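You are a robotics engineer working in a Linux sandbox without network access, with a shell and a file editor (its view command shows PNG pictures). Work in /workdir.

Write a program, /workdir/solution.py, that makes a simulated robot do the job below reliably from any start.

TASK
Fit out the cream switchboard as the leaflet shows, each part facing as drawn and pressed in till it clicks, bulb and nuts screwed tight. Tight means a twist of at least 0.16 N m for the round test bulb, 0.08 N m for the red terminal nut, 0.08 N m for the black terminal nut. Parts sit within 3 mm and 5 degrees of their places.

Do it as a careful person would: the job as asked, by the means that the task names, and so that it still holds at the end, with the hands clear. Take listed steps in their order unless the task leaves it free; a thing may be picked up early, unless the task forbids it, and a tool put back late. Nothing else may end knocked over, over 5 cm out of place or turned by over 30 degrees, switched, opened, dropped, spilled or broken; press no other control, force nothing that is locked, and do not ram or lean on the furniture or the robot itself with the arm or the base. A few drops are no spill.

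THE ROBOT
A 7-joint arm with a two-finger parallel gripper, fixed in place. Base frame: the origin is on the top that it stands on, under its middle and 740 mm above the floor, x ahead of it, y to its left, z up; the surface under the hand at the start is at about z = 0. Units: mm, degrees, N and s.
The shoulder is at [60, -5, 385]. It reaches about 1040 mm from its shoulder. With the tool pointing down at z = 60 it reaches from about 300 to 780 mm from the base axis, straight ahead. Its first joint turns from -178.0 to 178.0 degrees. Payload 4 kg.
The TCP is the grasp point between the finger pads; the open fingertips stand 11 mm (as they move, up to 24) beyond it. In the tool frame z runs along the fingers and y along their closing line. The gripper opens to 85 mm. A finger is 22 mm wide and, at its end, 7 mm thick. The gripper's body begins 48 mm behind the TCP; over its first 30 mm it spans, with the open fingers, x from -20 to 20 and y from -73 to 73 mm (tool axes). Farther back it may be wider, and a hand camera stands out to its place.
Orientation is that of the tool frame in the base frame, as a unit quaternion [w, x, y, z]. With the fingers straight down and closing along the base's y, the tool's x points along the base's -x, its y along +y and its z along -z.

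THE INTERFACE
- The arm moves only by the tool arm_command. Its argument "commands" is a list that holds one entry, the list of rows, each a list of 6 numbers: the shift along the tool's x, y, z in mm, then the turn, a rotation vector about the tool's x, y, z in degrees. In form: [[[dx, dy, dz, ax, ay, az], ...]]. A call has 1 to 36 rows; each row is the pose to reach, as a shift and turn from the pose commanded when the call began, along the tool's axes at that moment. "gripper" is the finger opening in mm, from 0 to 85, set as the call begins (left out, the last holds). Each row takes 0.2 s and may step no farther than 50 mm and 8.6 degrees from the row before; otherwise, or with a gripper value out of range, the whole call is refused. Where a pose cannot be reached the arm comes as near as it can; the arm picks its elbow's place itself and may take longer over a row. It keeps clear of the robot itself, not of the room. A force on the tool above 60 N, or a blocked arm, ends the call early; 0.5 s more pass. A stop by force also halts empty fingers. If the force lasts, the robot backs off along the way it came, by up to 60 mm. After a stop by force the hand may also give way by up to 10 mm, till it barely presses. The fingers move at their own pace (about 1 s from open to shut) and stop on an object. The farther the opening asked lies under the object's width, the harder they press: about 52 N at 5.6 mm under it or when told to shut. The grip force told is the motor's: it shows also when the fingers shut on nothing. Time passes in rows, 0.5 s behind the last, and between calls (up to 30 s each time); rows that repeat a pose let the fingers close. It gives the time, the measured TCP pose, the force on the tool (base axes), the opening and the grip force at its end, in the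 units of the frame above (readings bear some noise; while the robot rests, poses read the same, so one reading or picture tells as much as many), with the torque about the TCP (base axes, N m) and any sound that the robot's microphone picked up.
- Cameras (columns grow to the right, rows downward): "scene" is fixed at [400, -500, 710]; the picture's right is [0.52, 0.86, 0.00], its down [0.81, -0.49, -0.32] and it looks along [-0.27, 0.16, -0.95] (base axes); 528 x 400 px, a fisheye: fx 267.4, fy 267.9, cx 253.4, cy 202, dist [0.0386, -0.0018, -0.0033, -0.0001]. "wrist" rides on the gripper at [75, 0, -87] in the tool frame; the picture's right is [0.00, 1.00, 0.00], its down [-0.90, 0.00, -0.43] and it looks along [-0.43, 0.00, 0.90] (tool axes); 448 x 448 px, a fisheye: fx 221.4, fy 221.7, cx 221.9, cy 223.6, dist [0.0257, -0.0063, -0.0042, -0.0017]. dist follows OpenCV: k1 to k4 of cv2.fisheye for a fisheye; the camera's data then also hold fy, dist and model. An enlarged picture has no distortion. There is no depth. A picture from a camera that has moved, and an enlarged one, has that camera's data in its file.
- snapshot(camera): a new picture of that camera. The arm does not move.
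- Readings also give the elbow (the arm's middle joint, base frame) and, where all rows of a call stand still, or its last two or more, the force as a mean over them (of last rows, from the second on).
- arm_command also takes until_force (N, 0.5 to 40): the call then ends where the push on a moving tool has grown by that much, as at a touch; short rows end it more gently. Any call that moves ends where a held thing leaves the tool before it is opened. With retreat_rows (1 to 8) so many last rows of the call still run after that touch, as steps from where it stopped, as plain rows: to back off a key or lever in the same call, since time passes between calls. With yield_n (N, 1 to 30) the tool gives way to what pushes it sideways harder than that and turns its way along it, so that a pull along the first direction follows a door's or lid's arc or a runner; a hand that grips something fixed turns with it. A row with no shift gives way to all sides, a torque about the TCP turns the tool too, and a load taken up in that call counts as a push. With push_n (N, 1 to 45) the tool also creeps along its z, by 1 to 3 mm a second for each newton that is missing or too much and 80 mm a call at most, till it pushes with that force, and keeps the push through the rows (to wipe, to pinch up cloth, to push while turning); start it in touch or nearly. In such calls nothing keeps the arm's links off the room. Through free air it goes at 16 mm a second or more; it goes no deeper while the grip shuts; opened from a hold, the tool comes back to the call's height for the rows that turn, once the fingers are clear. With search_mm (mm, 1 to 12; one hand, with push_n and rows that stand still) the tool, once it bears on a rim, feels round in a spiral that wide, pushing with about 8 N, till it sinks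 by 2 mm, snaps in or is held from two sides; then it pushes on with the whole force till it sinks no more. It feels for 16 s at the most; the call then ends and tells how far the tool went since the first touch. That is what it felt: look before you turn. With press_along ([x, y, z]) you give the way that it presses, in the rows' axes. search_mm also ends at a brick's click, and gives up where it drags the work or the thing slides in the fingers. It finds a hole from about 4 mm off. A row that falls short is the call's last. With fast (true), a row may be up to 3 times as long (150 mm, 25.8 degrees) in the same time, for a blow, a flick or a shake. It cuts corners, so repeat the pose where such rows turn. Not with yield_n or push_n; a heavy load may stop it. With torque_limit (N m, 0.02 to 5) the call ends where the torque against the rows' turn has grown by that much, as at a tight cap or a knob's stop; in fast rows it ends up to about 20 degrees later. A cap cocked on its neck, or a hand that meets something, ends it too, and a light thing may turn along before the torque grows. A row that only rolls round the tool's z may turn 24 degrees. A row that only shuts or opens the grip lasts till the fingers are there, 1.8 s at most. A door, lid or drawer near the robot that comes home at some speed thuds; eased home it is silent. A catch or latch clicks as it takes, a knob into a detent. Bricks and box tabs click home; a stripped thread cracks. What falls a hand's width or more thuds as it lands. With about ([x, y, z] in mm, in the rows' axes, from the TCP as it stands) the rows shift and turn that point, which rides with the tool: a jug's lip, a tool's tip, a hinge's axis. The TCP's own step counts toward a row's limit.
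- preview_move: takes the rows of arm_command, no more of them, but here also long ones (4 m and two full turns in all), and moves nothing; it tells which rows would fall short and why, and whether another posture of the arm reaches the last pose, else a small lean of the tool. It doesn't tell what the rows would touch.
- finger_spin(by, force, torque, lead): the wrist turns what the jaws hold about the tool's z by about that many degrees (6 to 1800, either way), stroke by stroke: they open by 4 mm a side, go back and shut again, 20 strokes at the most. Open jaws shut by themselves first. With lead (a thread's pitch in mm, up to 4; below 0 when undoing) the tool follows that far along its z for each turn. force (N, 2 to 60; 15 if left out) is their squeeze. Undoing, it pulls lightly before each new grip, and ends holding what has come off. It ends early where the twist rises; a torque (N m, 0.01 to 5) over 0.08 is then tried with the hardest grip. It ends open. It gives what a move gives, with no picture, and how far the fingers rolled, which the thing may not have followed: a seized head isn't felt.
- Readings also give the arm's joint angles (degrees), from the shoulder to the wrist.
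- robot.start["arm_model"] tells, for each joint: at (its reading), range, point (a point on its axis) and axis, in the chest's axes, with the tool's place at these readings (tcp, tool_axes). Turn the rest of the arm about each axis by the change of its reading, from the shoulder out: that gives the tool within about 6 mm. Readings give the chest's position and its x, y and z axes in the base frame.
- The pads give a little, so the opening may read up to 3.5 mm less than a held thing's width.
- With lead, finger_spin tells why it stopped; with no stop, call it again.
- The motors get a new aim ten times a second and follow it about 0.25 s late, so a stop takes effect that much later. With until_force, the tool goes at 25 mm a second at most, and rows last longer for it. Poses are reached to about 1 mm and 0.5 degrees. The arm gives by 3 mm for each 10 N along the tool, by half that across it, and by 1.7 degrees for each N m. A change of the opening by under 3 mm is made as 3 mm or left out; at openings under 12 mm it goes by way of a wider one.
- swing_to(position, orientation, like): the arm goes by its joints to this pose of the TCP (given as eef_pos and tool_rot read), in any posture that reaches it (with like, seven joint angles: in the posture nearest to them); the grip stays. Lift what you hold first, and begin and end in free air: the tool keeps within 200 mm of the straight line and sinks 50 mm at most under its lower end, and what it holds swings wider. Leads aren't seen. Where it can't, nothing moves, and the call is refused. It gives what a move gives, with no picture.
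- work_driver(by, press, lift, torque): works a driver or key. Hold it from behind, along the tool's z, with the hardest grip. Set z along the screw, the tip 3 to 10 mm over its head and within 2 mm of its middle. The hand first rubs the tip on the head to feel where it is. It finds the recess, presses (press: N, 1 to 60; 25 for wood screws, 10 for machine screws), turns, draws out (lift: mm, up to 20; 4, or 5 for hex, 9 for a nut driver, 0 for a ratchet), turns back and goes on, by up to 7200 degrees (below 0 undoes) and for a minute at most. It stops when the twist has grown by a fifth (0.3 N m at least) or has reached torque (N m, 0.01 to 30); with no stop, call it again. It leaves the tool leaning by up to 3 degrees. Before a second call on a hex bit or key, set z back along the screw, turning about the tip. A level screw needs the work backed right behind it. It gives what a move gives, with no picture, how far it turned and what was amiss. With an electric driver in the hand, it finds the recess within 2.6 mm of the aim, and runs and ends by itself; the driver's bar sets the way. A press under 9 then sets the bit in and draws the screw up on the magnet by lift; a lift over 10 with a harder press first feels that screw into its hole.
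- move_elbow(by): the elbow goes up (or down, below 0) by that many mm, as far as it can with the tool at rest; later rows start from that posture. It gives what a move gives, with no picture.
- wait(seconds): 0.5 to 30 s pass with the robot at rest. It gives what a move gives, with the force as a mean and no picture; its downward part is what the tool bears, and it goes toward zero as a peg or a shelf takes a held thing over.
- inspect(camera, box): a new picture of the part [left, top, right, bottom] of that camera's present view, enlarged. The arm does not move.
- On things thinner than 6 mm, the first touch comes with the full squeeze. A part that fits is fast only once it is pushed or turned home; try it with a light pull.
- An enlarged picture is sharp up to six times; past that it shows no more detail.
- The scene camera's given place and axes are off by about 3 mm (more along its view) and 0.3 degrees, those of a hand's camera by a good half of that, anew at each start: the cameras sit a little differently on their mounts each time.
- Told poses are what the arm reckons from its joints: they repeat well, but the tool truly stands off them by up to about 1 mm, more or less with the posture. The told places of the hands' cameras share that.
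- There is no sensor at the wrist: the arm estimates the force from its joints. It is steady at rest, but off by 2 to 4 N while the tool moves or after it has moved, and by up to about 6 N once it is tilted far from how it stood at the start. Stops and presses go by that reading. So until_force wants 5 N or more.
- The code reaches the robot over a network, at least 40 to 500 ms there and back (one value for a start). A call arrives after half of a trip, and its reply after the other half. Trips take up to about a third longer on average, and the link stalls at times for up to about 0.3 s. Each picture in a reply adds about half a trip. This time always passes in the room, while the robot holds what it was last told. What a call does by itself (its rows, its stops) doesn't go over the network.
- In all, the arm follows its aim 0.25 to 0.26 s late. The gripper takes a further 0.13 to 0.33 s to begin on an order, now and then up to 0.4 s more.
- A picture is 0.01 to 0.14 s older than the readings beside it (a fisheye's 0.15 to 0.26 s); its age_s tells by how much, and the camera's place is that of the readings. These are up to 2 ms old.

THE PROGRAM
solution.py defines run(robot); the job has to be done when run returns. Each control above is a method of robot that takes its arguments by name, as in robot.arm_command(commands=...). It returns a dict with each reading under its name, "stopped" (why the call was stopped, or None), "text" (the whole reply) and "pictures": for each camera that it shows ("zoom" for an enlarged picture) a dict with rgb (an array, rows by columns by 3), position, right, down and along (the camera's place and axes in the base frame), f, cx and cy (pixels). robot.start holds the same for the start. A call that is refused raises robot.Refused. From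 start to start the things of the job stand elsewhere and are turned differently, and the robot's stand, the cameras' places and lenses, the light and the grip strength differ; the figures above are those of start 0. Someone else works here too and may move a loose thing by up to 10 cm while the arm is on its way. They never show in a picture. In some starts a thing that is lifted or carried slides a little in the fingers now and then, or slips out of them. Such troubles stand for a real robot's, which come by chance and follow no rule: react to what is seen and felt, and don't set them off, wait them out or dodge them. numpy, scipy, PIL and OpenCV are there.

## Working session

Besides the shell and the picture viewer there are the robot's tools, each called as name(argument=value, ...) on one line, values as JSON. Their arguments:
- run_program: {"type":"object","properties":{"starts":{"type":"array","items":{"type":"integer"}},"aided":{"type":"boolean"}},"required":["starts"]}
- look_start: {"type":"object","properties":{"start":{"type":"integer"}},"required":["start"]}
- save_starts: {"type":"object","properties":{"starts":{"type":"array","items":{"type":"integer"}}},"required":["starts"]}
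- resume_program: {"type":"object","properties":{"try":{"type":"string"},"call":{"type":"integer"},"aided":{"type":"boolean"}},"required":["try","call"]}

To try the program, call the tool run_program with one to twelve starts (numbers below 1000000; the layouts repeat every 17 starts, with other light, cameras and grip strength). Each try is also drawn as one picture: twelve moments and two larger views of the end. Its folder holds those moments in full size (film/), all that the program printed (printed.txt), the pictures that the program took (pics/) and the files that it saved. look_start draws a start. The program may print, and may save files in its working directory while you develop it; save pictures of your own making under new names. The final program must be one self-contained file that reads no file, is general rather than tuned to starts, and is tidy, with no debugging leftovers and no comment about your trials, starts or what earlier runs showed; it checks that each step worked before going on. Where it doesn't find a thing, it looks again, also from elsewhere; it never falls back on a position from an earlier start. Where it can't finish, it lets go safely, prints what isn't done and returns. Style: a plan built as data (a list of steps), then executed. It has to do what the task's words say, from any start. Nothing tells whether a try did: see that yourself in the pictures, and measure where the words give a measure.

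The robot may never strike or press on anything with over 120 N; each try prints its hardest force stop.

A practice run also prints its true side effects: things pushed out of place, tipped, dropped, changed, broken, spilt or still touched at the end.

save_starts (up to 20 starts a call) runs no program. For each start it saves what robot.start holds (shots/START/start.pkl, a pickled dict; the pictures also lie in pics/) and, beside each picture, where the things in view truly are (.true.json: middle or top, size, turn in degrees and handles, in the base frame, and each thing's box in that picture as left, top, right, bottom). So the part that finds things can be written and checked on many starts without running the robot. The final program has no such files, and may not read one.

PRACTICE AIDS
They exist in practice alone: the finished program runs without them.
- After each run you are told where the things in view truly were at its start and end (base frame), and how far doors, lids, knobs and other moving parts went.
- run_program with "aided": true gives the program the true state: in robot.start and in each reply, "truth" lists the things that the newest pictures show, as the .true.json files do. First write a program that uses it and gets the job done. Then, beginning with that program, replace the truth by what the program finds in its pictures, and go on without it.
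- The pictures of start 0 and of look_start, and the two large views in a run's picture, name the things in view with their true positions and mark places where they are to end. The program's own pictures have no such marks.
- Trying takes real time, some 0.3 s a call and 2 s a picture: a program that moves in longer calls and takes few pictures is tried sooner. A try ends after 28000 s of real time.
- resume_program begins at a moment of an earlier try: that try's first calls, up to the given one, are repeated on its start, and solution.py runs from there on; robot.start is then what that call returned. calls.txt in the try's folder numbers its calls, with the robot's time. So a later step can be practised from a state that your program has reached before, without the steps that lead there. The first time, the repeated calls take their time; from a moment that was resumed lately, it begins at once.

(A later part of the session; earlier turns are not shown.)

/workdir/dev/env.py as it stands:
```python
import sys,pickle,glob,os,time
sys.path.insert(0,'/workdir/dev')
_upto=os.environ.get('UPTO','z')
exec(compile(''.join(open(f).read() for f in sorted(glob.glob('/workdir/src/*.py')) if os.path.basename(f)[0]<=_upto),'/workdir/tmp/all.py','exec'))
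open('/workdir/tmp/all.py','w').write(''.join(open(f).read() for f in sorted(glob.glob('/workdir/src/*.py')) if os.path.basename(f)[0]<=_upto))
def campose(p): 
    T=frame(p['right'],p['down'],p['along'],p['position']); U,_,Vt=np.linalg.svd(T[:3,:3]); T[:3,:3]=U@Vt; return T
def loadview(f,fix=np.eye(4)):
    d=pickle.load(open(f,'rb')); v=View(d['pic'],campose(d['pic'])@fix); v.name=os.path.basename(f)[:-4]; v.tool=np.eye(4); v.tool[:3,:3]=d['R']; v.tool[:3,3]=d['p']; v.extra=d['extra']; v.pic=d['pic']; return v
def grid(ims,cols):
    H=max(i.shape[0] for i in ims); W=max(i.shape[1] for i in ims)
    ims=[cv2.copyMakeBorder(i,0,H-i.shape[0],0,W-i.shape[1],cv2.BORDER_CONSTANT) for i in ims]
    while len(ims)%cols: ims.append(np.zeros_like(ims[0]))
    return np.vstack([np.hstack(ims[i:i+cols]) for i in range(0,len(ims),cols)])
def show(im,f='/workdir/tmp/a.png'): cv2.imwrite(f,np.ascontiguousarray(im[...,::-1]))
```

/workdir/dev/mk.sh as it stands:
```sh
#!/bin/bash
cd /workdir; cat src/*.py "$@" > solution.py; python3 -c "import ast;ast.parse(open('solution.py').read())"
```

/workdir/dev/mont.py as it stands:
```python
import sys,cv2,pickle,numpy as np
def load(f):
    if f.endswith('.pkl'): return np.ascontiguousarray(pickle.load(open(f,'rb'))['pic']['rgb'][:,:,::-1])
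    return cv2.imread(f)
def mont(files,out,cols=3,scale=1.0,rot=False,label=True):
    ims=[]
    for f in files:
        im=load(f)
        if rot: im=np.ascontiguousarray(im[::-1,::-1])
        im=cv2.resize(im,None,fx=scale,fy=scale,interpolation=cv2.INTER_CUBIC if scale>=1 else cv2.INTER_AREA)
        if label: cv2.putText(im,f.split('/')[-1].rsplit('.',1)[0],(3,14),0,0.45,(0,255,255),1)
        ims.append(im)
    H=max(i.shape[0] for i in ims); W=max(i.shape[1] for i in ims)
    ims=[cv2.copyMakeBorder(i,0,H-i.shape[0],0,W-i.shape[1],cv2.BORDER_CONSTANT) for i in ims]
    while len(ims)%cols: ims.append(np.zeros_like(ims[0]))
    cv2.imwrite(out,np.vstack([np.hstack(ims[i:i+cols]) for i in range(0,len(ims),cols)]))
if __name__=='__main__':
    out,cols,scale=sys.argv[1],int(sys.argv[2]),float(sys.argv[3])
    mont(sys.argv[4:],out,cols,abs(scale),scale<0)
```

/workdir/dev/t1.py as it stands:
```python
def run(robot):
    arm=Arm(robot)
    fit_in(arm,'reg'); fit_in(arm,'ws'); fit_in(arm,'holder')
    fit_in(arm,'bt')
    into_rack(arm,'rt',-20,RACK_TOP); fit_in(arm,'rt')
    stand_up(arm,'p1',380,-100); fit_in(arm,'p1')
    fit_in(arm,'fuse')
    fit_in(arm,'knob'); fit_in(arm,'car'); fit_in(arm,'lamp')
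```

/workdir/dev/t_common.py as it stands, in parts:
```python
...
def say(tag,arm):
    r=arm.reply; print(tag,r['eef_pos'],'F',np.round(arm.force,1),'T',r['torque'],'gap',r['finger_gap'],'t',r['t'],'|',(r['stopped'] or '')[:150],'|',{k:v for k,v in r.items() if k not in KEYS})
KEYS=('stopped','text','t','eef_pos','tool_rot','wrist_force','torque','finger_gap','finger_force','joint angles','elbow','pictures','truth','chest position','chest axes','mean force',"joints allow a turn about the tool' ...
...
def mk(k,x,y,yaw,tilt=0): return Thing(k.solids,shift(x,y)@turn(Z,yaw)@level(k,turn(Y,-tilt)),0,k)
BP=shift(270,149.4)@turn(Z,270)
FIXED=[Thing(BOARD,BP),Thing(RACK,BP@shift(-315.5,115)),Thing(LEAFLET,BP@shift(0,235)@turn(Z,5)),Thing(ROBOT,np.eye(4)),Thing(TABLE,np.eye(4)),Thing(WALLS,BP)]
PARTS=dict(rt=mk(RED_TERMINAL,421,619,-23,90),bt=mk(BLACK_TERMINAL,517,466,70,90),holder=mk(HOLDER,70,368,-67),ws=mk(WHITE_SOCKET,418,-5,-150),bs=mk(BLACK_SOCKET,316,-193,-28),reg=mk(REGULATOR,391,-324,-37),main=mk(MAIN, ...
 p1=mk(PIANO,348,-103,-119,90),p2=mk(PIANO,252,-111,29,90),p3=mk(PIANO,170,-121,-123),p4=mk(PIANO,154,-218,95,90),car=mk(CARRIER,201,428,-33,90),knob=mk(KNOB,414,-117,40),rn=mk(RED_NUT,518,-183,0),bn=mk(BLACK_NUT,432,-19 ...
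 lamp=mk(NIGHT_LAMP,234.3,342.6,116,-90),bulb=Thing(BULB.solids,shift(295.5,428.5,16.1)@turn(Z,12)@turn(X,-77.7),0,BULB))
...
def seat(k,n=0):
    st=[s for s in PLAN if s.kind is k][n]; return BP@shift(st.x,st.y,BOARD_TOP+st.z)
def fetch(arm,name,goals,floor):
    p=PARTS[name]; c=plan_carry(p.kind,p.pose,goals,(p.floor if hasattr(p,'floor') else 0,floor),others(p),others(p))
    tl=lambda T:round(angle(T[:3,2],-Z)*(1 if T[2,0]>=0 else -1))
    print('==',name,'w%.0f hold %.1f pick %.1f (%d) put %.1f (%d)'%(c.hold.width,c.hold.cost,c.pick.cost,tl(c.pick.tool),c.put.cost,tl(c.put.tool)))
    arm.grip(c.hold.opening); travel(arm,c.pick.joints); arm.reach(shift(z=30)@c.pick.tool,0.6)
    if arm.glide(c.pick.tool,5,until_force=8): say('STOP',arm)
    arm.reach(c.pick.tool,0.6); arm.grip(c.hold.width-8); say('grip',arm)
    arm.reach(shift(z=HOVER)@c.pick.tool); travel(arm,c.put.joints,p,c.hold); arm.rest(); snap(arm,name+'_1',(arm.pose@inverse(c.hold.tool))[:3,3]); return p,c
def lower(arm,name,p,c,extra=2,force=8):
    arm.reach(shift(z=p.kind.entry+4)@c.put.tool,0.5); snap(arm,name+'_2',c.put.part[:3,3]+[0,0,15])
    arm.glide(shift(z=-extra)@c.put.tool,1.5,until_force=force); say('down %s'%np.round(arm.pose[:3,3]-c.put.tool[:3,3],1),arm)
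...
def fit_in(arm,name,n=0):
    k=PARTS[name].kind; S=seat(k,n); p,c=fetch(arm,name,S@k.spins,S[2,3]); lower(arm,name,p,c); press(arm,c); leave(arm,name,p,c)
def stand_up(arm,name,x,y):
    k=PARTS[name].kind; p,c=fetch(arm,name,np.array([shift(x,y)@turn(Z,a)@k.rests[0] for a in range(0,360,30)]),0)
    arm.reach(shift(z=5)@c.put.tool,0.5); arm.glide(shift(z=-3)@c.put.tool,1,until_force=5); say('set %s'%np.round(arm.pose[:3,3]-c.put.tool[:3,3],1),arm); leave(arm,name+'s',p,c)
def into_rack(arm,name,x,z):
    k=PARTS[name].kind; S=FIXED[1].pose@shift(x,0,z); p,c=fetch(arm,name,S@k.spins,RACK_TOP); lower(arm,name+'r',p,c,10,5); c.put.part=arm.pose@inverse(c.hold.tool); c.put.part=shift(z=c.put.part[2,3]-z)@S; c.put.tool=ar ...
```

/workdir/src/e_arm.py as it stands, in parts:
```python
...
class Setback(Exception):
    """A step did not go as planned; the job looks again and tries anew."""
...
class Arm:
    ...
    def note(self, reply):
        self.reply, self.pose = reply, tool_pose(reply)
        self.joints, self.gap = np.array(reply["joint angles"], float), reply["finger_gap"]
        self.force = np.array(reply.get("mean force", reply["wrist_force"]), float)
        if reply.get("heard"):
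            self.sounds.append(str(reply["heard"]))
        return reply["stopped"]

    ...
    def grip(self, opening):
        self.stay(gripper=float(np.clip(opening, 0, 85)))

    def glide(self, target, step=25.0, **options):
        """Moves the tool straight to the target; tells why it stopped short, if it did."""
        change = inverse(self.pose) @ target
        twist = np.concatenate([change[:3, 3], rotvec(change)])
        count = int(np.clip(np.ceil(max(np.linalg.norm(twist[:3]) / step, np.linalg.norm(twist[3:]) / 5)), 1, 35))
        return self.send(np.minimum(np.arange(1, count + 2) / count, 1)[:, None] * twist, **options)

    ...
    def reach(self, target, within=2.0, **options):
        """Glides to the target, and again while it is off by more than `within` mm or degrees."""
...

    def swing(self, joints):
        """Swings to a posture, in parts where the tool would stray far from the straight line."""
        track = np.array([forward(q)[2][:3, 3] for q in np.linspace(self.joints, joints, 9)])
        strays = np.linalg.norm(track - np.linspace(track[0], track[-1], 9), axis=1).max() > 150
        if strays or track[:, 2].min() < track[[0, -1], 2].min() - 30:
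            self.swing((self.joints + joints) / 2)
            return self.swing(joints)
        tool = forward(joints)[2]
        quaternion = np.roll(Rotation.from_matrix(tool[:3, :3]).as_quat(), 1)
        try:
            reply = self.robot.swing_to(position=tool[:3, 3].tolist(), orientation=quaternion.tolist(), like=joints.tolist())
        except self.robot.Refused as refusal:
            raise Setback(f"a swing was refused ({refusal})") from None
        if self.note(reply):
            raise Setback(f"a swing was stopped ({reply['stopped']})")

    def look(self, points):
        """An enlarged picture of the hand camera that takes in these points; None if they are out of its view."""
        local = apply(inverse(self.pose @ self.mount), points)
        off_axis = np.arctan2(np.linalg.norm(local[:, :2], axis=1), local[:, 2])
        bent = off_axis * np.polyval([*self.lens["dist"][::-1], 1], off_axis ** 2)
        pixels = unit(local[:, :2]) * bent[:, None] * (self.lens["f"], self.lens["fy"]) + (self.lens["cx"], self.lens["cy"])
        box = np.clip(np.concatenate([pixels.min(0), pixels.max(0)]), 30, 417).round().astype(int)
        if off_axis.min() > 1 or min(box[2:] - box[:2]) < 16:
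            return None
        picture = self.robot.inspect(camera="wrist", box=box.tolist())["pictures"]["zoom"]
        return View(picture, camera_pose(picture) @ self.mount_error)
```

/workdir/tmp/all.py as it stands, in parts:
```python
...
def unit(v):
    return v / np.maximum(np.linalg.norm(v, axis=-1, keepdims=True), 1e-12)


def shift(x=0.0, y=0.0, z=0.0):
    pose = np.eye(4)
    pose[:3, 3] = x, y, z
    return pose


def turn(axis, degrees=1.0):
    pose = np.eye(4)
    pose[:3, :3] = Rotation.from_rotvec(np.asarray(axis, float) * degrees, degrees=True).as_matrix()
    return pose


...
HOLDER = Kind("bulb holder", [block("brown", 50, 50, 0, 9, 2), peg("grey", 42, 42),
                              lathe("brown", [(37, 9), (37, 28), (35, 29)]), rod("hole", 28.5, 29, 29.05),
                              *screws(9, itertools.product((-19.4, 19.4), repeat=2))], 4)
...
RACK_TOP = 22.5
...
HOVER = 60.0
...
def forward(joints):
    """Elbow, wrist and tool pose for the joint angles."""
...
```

```bash
cd /workdir && cat > /tmp/r3.py <<'E'
import sys; sys.path.insert(0,'/workdir/dev')
from env import *
C=[('ref',[40,54.2,1.5,90,138.1,-19.7,68.4],[52,54,0,80,14,-35,41]),('ok4.2',[40,54.2,1.5,90,138.1,-19.7,68.4],[46,54,1,85,76,-27,55]),('ok4.5',[46,54,1,85,76,-27,55],[52,54,0,80,14,-35,41]),('ref',[52,54,1,80,14,-35,40],[64,54,0,70,-112,-52,15]),('ok12.1',[52,54,1,80,14,-35,40],[69,77,0,58,-160,-108,15]),('ref',[67,77,-4,58,-157,-109,13],[45,20,0,100,0,60,0]),('ref',[67,77,-4,58,-157,-109,13],[16,33,0,74,0,72,-16]),('ok14.8',[3,29,-39,68,18,89,141],[-43,25,0,121,125,57,-137]),('ok7.2',[-43,25,0,121,125,57,-47],[-12,13,0,93,0,74,42])]
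for n,a,b in C:
    T=np.array([forward(q)[2] for q in np.linspace(a,b,41)]); P=T[:,:3,3]; d=unit(P[-1]-P[0]); L=np.linalg.norm(P[-1]-P[0]); s=np.clip((P-P[0])@d,0,L)
    tilt=np.degrees(np.arccos(-T[:,2,2]))
    print(n,'dev seg %.0f lin %.0f len %.0f path %.0f sink %.0f tilt %.0f..%.0f..%.0f'%(np.linalg.norm(P-P[0]-s[:,None]*d,axis=1).max(),np.linalg.norm(P-np.linspace(P[0],P[-1],41),axis=1).max(),L,np.linalg.norm(np.diff(P,axis=0),axis=1).sum(),P[[0,-1],2].min()-P[:,2].min(),tilt[0],tilt.max(),tilt[-1]),P[0].round(),P[-1].round())
E
python3 /tmp/r3.py
```

```text
ref dev seg 71 lin 73 len 379 path 415 sink 0 tilt 24..80..80 [511. 448.  93.] [561. 711. 362.]
ok4.2 dev seg 17 lin 17 len 216 path 219 sink 0 tilt 24..53..53 [511. 448.  93.] [493. 630. 207.]
ok4.5 dev seg 21 lin 23 len 187 path 193 sink 0 tilt 53..80..80 [493. 630. 207.] [561. 711. 362.]
ref dev seg 107 lin 116 len 190 path 323 sink 0 tilt 80..87..54 [568. 706. 361.] [574. 537. 274.]
ok12.1 dev seg 211 lin 258 len 539 path 803 sink 0 tilt 80..95..66 [568. 706. 361.] [286. 309. 129.]
ref dev seg 401 lin 426 len 194 path 1039 sink 8 tilt 66..66..0 [290. 307. 131.] [354. 294. 314.]
ref dev seg 429 lin 460 len 386 path 1083 sink 18 tilt 66..66..1 [290. 307. 131.] [575. 148. 337.]
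ok14.8 dev seg 147 lin 182 len 771 path 858 sink 31 tilt 0..80..79 [509. 205. 437.] [ 333. -545.  449.]
ok7.2 dev seg 53 lin 126 len 479 path 516 sink 20 tilt 79..79..0 [ 333. -545.  449.] [448. -83. 399.]
```

```bash
cd /workdir && python3 - <<'E'
s=open('src/e_arm.py').read()
i=s.index('    def swing(self'); j=s.index('    def look(self')
s=s[:i]+'''    def swing(self, joints):
        """Swings to a posture in hops that are short enough to follow the straight way of the joints."""
        start = self.joints
        hops = int(np.ceil(max(np.abs((joints - start) / [50, 40, 50, 50, 65, 65, 200]).max(), 0.1)))
        for goal in np.linspace(start, joints, hops + 1)[1:]:
            self.hop(goal)

    def hop(self, joints):
        tool = forward(joints)[2]
        quaternion = np.roll(Rotation.from_matrix(tool[:3, :3]).as_quat(), 1)
        try:
            reply = self.robot.swing_to(position=tool[:3, 3].tolist(), orientation=quaternion.tolist(), like=joints.tolist())
        except self.robot.Refused as refusal:
            if np.abs(joints - self.joints).max() < 10:
                raise Setback(f"a swing was refused ({refusal})") from None
            self.hop((self.joints + joints) / 2)
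            return self.hop(joints)
        if self.note(reply):
            raise Setback(f"a swing was stopped ({reply['stopped']})")

'''+s[j:]
open('src/e_arm.py','w').write(s)
s=open('dev/t_common.py').read()
s=s.replace("holder=mk(HOLDER,70,368,-67)","holder=mk(HOLDER,127,333,-67)").replace("BP@shift(0,235)@turn(Z,5)","BP@shift(-31,243)@turn(Z,5)")
s=s.replace("say('grip',arm)\n","say('grip',arm)\n    if name=='holder' and arm.gap<45:\n        arm.grip(60); arm.reach(shift(z=HOVER)@c.pick.tool); p.pose=mk(HOLDER,70,368,-67).pose; return fetch(arm,name,goals,floor)\n")
s+='''
_hop=Arm.hop
def hop(self,j):
    t=self.reply['t']; a=self.joints; _hop(self,j); dt=self.reply['t']-t; dq=np.abs(j-a).max()
    if dt>dq/20+2 or np.abs(self.joints-j).max()>6: print('HOP',a.round(),j.round(),self.joints.round(),'dq %.0f dt %.1f'%(dq,dt))
Arm.hop=hop
'''
s=s.replace("if k not in KEYS}","if k not in KEYS and not k.startswith('stopped')}").replace("(r['stopped'] or '')[:150]","(r['stopped'] or '').replace('the force on the tool changed by as much as was asked; the commanded pose now lies on the row','FORCE')[:150]")
open('dev/t_common.py','w').write(s)
E
dev/mk.sh dev/t_common.py dev/t1.py
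```

```text
(no output)
```

run_program(starts=[0], aided=true)

```text
start 0: the program crashed; ended at 115 s after 84 calls; force stops 0; side effects: none; picture: runs/015_start0/film.png
truly, at the start (base frame, mm): red terminal middle [421.0, 619.0, 10.0], turned -23.0 degrees; black terminal middle [517.0, 466.0, 10.0], turned 70.0 degrees; bulb holder middle [127.0, 333.0, 22.0], turned -67.0 degrees; white socket middle [418.0, -5.0, 15.0], turned -150.0 degrees; black socket middle [316.0, -193.0, 15.0], turned -28.0 degrees; fan regulator middle [391.0, -324.0, 19.0], turned -37.0 degrees; main switch middle [433.0, 176.0, 16.0], turned 74.0 degrees; fuse base middle [276.0, 591.0, 14.0], turned -38.0 degrees; pilot lamp middle [440.0, 248.0, 12.0], turned 22.0 degrees; piano switch middle [348.0, -103.0, 12.0], turned -119.0 degrees; piano switch middle [252.0, -111.0, 12.0], turned 29.0 degrees; piano switch middle [170.0, -121.0, 16.0], turned -123.0 degrees; piano switch middle [154.0, -218.0, 12.0], turned 95.0 degrees; fuse carrier middle [201.0, 428.0, 10.0], turned -33.0 degrees; regulator knob middle [414.0, -117.0, 9.0], turned 40.0 degrees; red terminal nut middle [518.0, -183.0, 10.0], turned 167.0 degrees
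truly, at the end (base frame, mm): red terminal middle [421.0, 619.0, 10.0], turned -23.0 degrees; black terminal middle [517.0, 466.0, 10.0], turned 70.0 degrees; bulb holder middle [310.0, 222.0, 53.0], turned -90.0 degrees; white socket middle [310.0, 156.0, 46.0], turned -90.0 degrees; black socket middle [316.0, -193.0, 15.0], turned -28.0 degrees; fan regulator middle [310.0, 28.0, 50.0], turned -90.0 degrees; main switch middle [433.0, 176.0, 16.0], turned 74.0 degrees; pilot lamp middle [440.0, 248.0, 12.0], turned 22.0 degrees; piano switch middle [348.0, -103.0, 12.0], turned -119.0 degrees; piano switch middle [252.0, -111.0, 12.0], turned 29.0 degrees; piano switch middle [170.0, -121.0, 16.0], turned -123.0 degrees; piano switch middle [154.0, -218.0, 12.0], turned 95.0 degrees; fuse carrier middle [201.0, 428.0, 10.0], turned -33.0 degrees; regulator knob middle [414.0, -117.0, 9.0], turned 40.0 degrees; red terminal nut middle [518.0, -183.0, 10.0], turned 167.0 degrees; black terminal nut middle [432.0, -191.0, 10.0], turned 156.0 degrees
gap 50.2 t 16.8 |  | {}
down [-0.4  0.4  1.8] [311.7, 27.8, 72.3] F [2.  2.2 0.4] T [-0.24, 0.23, 0.16] gap 50.2 t 32.7 | stopped in row 13: FORCE's line, as far along as the tool got | {}
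push15 [-0.2  0.3  1.5] [311.9, 27.7, 72.0] F [ 1.4  2.8 14.1] T [-0.2, 0.3, 0.17] gap 50.2 t 35.3 |  | {}
push25 [-0.4  0.6  0.5] [311.7, 28.0, 71.0] F [ 0.3  4.2 23.8] T [-0.14, 0.24, 0.08] gap 50.2 t 37.8 |  | {'heard': 'snap'}
== ws w50 hold 1.9 pick 0.1 (-6) put 0.4 (-6)
grip [418.8, -6.9, 41.6] F [-0.   0.8  1.8] T [-0.19, -0.12, -0.03] gap 50.2 t 54.8 |  | {}
down [0.  0.3 1.1] [312.1, 155.7, 74.1] F [0.8 2.1 2.6] T [-0.31, 0.09, 0.09] gap 50.2 t 69.4 | stopped in row 15: FORCE's line, as far along as the tool got | {}
push15 [0.5 0.7 0.8] [312.6, 156.1, 73.8] F [-0.   1.2 14.1] T [-0.41, 0.17, 0.09] gap 50.2 t 72.0 |  | {}
push25 [0.5 0.6 0.7] [312.6, 156.0, 73.7] F [-0.7  1.6 23.7] T [-0.39, 0.22, 0.07] gap 50.2 t 74.5 |  | {}
push35 [ 0.   0.7 -0.5] [312.1, 156.1, 72.5] F [-1.8 -0.1 33.5] T [-0.44, 0.21, 0.07] gap 50.2 t 77.1 |  | {'heard': 'snap'}
== holder w50 hold 2.7 pick 0.1 (-6) put 1.0 (-6)
grip [126.2, 335.1, 39.7] F [0.  1.7 1. ] T [-0.31, 0.03, -0.1] gap 50.2 t 94.2 |  | {}
down [-0.1  0.6  2.9] [309.9, 224.1, 72.4] F [1.1 1.7 2. ] T [-0.05, 0.06, -0.05] gap 50.2 t 105.0 | stopped in row 14: FORCE's line, as far along as the tool got | {}
push15 [0.1 0.6 2.5] [310.1, 224.1, 72.0] F [ 0.2  0.8 13.5] T [-0.04, 0.09, -0.06] gap 50.2 t 107.5 |  | {}
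push25 [0.1 0.7 1.7] [310.1, 224.2, 71.2] F [-1.1 -0.3 23.6] T [-0.04, 0.1, -0.04] gap 50.2 t 110.1 |  | {'heard': 'snap'}
Traceback (most recent call last):
  File "solution.py", line 832, in run
    fit_in(arm,'bt')
    ~~~~~~^^^^^^^^^^
  File "solution.py", line 817, in fit_in
    k=PARTS[name].kind; S=seat(k,n); p,c=fetch(arm,name,S@k.spins,S[2,3]); lower(arm,name,p,c); press(arm,c); leave(arm,name,p,c)
                                         ~~~~~^^^^^^^^^^^^^^^^^^^^^^^^^^^
  File "solution.py", line 800, in fetch
    print('==',name,'w%.0f hold %.1f pick %.1f (%d) put %.1f (%d)'%(c.hold.width,c.hold.cost,c.pick.cost,tl(c.pick.tool),c.put.cost,tl(c.put.tool)))
                                                                    ^^^^^^
AttributeError: 'NoneType' object has no attribute 'hold'
```

```bash
cd /workdir && cat > dev/t1.py <<'E'
def run(robot):
    arm=Arm(robot)
    for n in ('reg','ws','holder'): PARTS[n].pose=seat(PARTS[n].kind)
    jobs=[lambda:into_rack(arm,'bt',25,RACK_TOP),lambda:fit_in(arm,'bt'),lambda:fit_in(arm,'rt'),lambda:stand_up(arm,'p1',380,-100),lambda:fit_in(arm,'p1'),lambda:fit_in(arm,'fuse'),lambda:fit_in(arm,'knob'),lambda:fit_in(arm,'car'),lambda:fit_in(arm,'lamp')]
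    for j in jobs:
        try: j()
        except Exception as e:
            print('FAILED',repr(e)); arm.grip(min(arm.gap+9,85)); arm.glide(shift(z=60)@arm.pose)
E
dev/mk.sh dev/t_common.py dev/t1.py; tail -1 runs/015_start0/calls.txt
```

```text
84 115.3 s inspect
```

resume_program(try="015_start0", call=83, aided=true)

```text
start 0: the program ran to its end; ended at 467 s after 218 calls; force stops 0; side effects: none; picture: runs/016_start0/film.png
truly, at the start (base frame, mm): red terminal middle [421.0, 619.0, 10.0], turned -23.0 degrees; black terminal middle [517.0, 466.0, 10.0], turned 70.0 degrees; bulb holder middle [127.0, 333.0, 22.0], turned -67.0 degrees; white socket middle [418.0, -5.0, 15.0], turned -150.0 degrees; black socket middle [316.0, -193.0, 15.0], turned -28.0 degrees; fan regulator middle [391.0, -324.0, 19.0], turned -37.0 degrees; main switch middle [433.0, 176.0, 16.0], turned 74.0 degrees; fuse base middle [276.0, 591.0, 14.0], turned -38.0 degrees; pilot lamp middle [440.0, 248.0, 12.0], turned 22.0 degrees; piano switch middle [348.0, -103.0, 12.0], turned -119.0 degrees; piano switch middle [252.0, -111.0, 12.0], turned 29.0 degrees; piano switch middle [170.0, -121.0, 16.0], turned -123.0 degrees; piano switch middle [154.0, -218.0, 12.0], turned 95.0 degrees; fuse carrier middle [201.0, 428.0, 10.0], turned -33.0 degrees; regulator knob middle [414.0, -117.0, 9.0], turned 40.0 degrees; red terminal nut middle [518.0, -183.0, 10.0], turned 167.0 degrees
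truly, at the end (base frame, mm): red terminal middle [336.0, 285.0, 49.0], turned 90.0 degrees; black terminal middle [517.0, 466.0, 10.0], turned 70.0 degrees; bulb holder middle [310.0, 222.0, 53.0], turned -90.0 degrees; white socket middle [310.0, 156.0, 46.0], turned -90.0 degrees; black socket middle [316.0, -193.0, 15.0], turned -28.0 degrees; fan regulator middle [310.0, 28.0, 50.0], turned -90.0 degrees; main switch middle [433.0, 176.0, 16.0], turned 74.0 degrees; fuse base middle [216.0, 221.0, 45.0], turned -90.0 degrees; pilot lamp middle [440.0, 248.0, 12.0], turned 22.0 degrees; piano switch middle [216.0, 23.0, 47.0], turned -90.0 degrees; piano switch middle [252.0, -111.0, 12.0], turned 29.0 degrees; piano switch middle [170.0, -121.0, 16.0], turned -123.0 degrees; piano switch middle [154.0, -218.0, 12.0], turned 95.0 degrees; fuse carrier middle [216.0, 221.0, 63.0], turned 90.0 degrees; regulator knob middle [310.0, 28.0, 66.0], turned -91.0 degrees; red terminal nut middle [518.0, -183.0, 10.0], turned 167.0 degrees
 3.5  2.  33.7] T [-0.06, 0.13, 0.12] gap 22.8 t 271.0 |  | {'heard': 'snap'}
== fuse w58 hold 1.9 pick 0.1 (-12) put 0.7 (-12)
grip [273.7, 592.8, 39.1] F [ 0.1  1.9 -0.3] T [-0.25, -0.07, -0.13] gap 58.1 t 291.0 |  | {}
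down [0.2 0.5 1.8] [216.2, 223.6, 71.2] F [0.2 1.2 1.7] T [-0.01, 0.03, 0.09] gap 58.1 t 304.3 | stopped in row 15: FORCE's line, as far along as the tool got | {}
push15 [0.3 0.6 1.5] [216.3, 223.7, 70.9] F [-0.2  0.2 13.8] T [-0.1, 0.04, 0.06] gap 58.1 t 306.8 |  | {}
push25 [0.  0.6 0.5] [216.0, 223.7, 69.9] F [ 0.1 -0.6 23.2] T [-0.03, 0.23, 0.11] gap 58.1 t 309.4 |  | {'heard': 'snap'}
== knob w24 hold 2.6 pick 0.5 (-12) put 0.7 (-12)
grip [415.5, -112.3, 31.8] F [0.8 0.2 0. ] T [-0.07, 0.08, -0.06] gap 24.3 t 329.2 |  | {}
down [0.3 0.4 1.4] [312.8, 23.5, 90.3] F [0.4 2.2 1.2] T [-0.31, -0.05, 0.07] gap 24.3 t 343.1 | stopped in row 13: FORCE's line, as far along as the tool got | {}
push15 [0.2 0.6 0.3] [312.7, 23.7, 89.2] F [ 0.1  1.3 13.4] T [-0.19, 0.08, 0.36] gap 24.3 t 345.7 |  | {'heard': 'snap'}
== car w46 hold 3.3 pick 2.1 (60) put 1.0 (-30)
grip [181.7, 440.8, 23.3] F [-2.5 -0.1 -0.3] T [-0.03, -0.45, 0.19] gap 46.0 t 378.0 |  | {}
HOP [ 100.   76.   -0.   68. -140.  -87.   26.] [ 89.  64.  -0.  83. -89. -40.  21.] [ 89.  64.  -0.  83. -89. -40.  21.] dq 51 dt 4.9
down [-0.3  0.7  5.5] [215.7, 234.4, 92.1] F [-1.  -0.2  0.3] T [0.11, -0.21, 0.1] gap 46.0 t 400.6 | stopped in row 9: FORCE's line, as far along as the tool got | {}
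push15 [-0.2  0.9  0.6] [215.8, 234.6, 87.2] F [-1.3  0.7 11.7] T [-0.25, -0.07, 0.16] gap 46.0 t 403.3 |  | {'heard': 'snap'}
== lamp w44 hold 2.7 pick 1.3 (60) put 0.9 (-30)
HOP [ 67.  42.  -1. 112.  14.  55.  11.] [ 73.  51.  -1.  98. -42.   5.  14.] [ 72.  51.  -2.  97. -35.   5.   8.] dq 56 dt 4.1
grip [226.7, 358.9, 31.5] F [-3.2  0.3  0.3] T [0.1, -0.4, 0.37] gap 44.1 t 429.9 |  | {}
down [-0.1  0.4 14.8] [309.9, 167.1, 104.4] F [-0.7  1.   1.4] T [0.13, -0.28, 0.04] gap 44.1 t 451.8 | stopped in row 6: FORCE's line, as far along as the tool got | {}
push15 [ 0.   0.5 14.7] [310.0, 167.2, 104.3] F [-1.8  0.5 13.8] T [0.0, -0.2, 0.02] gap 44.1 t 454.3 |  | {}
push25 [ 0.   0.7 14.7] [310.0, 167.4, 104.3] F [-2.7  0.1 24.3] T [-0.09, -0.16, 0.02] gap 44.1 t 456.9 |  | {}
push35 [ 0.   0.9 14.7] [310.0, 167.6, 104.3] F [-3.6 -0.3 34.3] T [-0.21, -0.11, 0.02] gap 44.1 t 459.4 |  | {}
push45 [ 0.2  0.  13.8] [310.2, 166.7, 103.4] F [-4.1 -0.8 43.9] T [-0.25, -0.05, 0.04] gap 44.1 t 462.0 |  | {}
```

```bash
cd /workdir && head -22 runs/016_start0/printed.txt | cut -c1-200; cd dev; python3 mont.py ../tmp/a.png 6 0.6 ../runs/016_start0/{rt_1,rt_2,rt_4,p1s_1,p1s_4,p1_1,p1_2,p1_4,knob_1,knob_2,knob_4,car_1,car_2,car_4,lamp_1,lamp_2,lamp_3,lamp_4}.pkl
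```

```text
FAILED AttributeError("'NoneType' object has no attribute 'hold'")
FAILED AttributeError("'NoneType' object has no attribute 'hold'")
== rt w20 hold 5.8 pick 1.7 (30) put 3.1 (-60)
grip [402.9, 627.3, 33.0] F [-1.4 -0.3  0.7] T [0.02, -0.14, 0.07] gap 20.1 t 145.5 |  | {}
down [-0.3  0.7  1.4] [335.7, 307.5, 70.1] F [-0.7  0.7  6.7] T [0.11, -0.35, 0.24] gap 20.1 t 162.9 |  | {}
push15 [0.1 1.  1.1] [336.1, 307.8, 69.8] F [-2.   0.  14.3] T [-0.17, -0.34, 0.23] gap 20.1 t 165.5 |  | {}
push25 [-0.2  1.5 -0.4] [335.8, 308.3, 68.3] F [-3.   0.3 23.7] T [-0.4, -0.32, 0.25] gap 20.1 t 168.0 |  | {'heard': 'snap'}
== p1 w54 hold 2.4 pick 1.3 (42) put 0.7 (-48)
HOP [ 64.  75.  -0.  58.  23. 104.  19.] [56. 37. -0. 79. 12. 92. 19.] [55. 37. -2. 79. 12. 92. 19.] dq 37 dt 4.1
grip [356.3, -88.4, 26.0] F [-0.2  1.   0.9] T [-0.06, -0.17, 0.16] gap 54.0 t 204.9 |  | {}
HOP [  12.   55.   -1.  114. -139.  -50.    9.] [  13.   48.    0.  115. -142.  -55.   15.] [  12.   48.   -2.  115. -141.  -55.   14.] dq 7 dt 2.9
HOP [ -6.  13.   1. 105. -49.  32.  12.] [-17.   0.   0. 100.   0.  80.   6.] [-11.  -0.   6. 100.   0.  80.   6.] dq 49 dt 3.3
set [-0.  -0.7  0.7] [394.0, -100.7, 32.8] F [ 2.2  1.5 -0.1] T [0.0, 0.12, 0.28] gap 54.0 t 230.3 | stopped in row 8: FORCE's line, as far along as the tool got | {}
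== p1 w23 hold 3.9 pick 0.5 (-24) put 1.7 (-24)
grip [380.3, -89.7, 43.4] F [1.2 0.4 2.2] T [0.08, 0.1, -0.02] gap 22.8 t 247.4 |  | {}
down [0.3 0.3 1.8] [226.7, 22.7, 75.7] F [1.3 0.8 1.2] T [-0.09, 0.08, 0.16] gap 22.8 t 263.3 | stopped in row 13: FORCE's line, as far along as the tool got | {}
push15 [0.1 0.4 1.6] [226.5, 22.8, 75.5] F [ 2.   0.9 13.8] T [-0.13, 0.14, 0.17] gap 22.8 t 265.9 |  | {}
push25 [0.2 0.5 1.4] [226.6, 22.9, 75.3] F [ 3.   0.7 24. ] T [-0.13, 0.19, 0.18] gap 22.8 t 268.4 |  | {}
push35 [0.4 0.8 0.1] [226.8, 23.2, 74.0] F [ 3.5  2.  33.7] T [-0.06, 0.13, 0.12] gap 22.8 t 271.0 |  | {'heard': 'snap'}
== fuse w58 hold 1.9 pick 0.1 (-12) put 0.7 (-12)
grip [273.7, 592.8, 39.1] F [ 0.1  1.9 -0.3] T [-0.25, -0.07, -0.13] gap 58.1 t 291.0 |  | {}
down [0.2 0.5 1.8] [216.2, 223.6, 71.2] F [0.2 1.2 1.7] T [-0.01, 0.03, 0.09] gap 58.1 t 304.3 | stopped in row 15: FORCE's line, as far along as the tool got | {}Traceback (most recent call last):
  File "/workdir/dev/mont.py", line 19, in <module>
    mont(sys.argv[4:],out,cols,abs(scale),scale<0)
    ~~~~^^^^^^^^^^^^^^^^^^^^^^^^^^^^^^^^^^^^^^^^^^
  File "/workdir/dev/mont.py", line 8, in mont
    im=load(f)
  File "/workdir/dev/mont.py", line 3, in load
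    if f.endswith('.pkl'): return np.ascontiguousarray(pickle.load(open(f,'rb'))['pic']['rgb'][:,:,::-1])
                                                                   ~~~~^^^^^^^^
FileNotFoundError: [Errno 2] No such file or directory: '../runs/016_start0/p1s_1.pkl'
```

View /workdir/tmp/a.png

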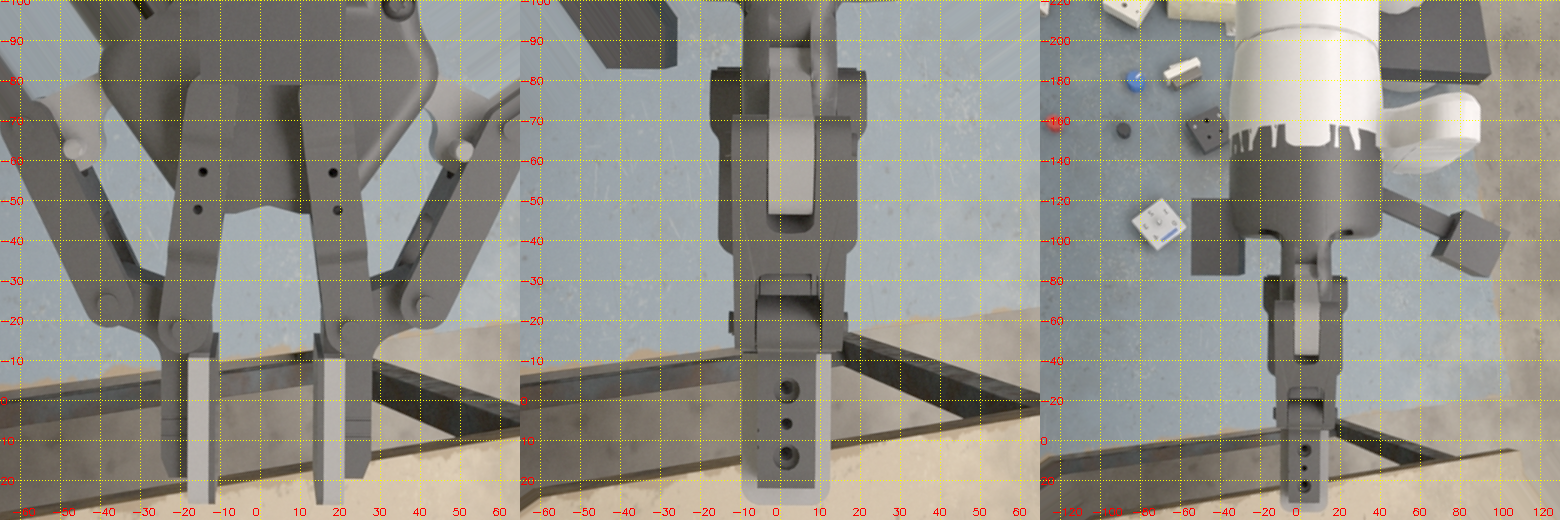

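```bash
cd /workdir && ls -la src dev && wc -l src/*.py
```

```text
dev:
total 132
drwxr-xr-x 2 agent agent 4096 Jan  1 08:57 .
drwxr-xr-x 9 agent agent 4096 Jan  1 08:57 ..
-rw-r--r-- 1 agent agent  992 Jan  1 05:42 board0.pkl
-rw-r--r-- 1 agent agent 4176 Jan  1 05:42 bundle.py
-rw-r--r-- 1 agent agent 1207 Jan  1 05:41 common.py
-rw-r--r-- 1 agent agent  782 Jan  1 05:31 e1.py
-rw-r--r-- 1 agent agent 1194 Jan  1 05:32 e2.py
-rw-r--r-- 1 agent agent 1259 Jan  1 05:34 e3.py
-rw-r--r-- 1 agent agent  487 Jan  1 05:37 e4.py
-rw-r--r-- 1 agent agent 1778 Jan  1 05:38 e5.py
-rw-r--r-- 1 agent agent 2149 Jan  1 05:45 e6.py
-rw-r--r-- 1 agent agent 1845 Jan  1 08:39 e7.py
-rw-r--r-- 1 agent agent 1163 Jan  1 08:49 e8.py
-rw-r--r-- 1 agent agent 1176 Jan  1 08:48 env.py
-rw-r--r-- 1 agent agent 1293 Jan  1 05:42 fitboard.py
-rw-r--r-- 1 agent agent 6635 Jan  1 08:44 fitparts.py
-rw-r--r-- 1 agent agent  522 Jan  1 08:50 hand.py
-rw-r--r-- 1 agent agent 1356 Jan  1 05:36 k.py
-rw-r--r-- 1 agent agent 6531 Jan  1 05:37 lib0.py
-rwxr-xr-x 1 agent agent  120 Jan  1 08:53 mk.sh
-rw-r--r-- 1 agent agent 1027 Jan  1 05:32 mont.py
-rw-r--r-- 1 agent agent  716 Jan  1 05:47 mosaic.py
-rw-r--r-- 1 agent agent 1138 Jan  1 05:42 orth.py
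-rw-r--r-- 1 agent agent 1147 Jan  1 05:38 ov.py
-rw-r--r-- 1 agent agent  530 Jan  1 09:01 t1.py
-rw-r--r-- 1 agent agent  957 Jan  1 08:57 t2.py
-rw-r--r-- 1 agent agent 5159 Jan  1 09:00 t_common.py
-rw-r--r-- 1 agent agent 2168 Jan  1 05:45 tri.py
-rw-r--r-- 1 agent agent  911 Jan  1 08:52 truthworld.py

src:
total 52
drwxr-xr-x 2 agent agent  4096 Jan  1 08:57 .
drwxr-xr-x 9 agent agent  4096 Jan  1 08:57 ..
-rw-r--r-- 1 agent agent  6149 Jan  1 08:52 a_geom.py
-rw-r--r-- 1 agent agent 10722 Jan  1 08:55 b_models.py
-rw-r--r-- 1 agent agent 13274 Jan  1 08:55 d_plan.py
-rw-r--r-- 1 agent agent  4783 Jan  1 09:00 e_arm.py
  160 src/a_geom.py
  222 src/b_models.py
  286 src/d_plan.py
  102 src/e_arm.py
  770 total
```

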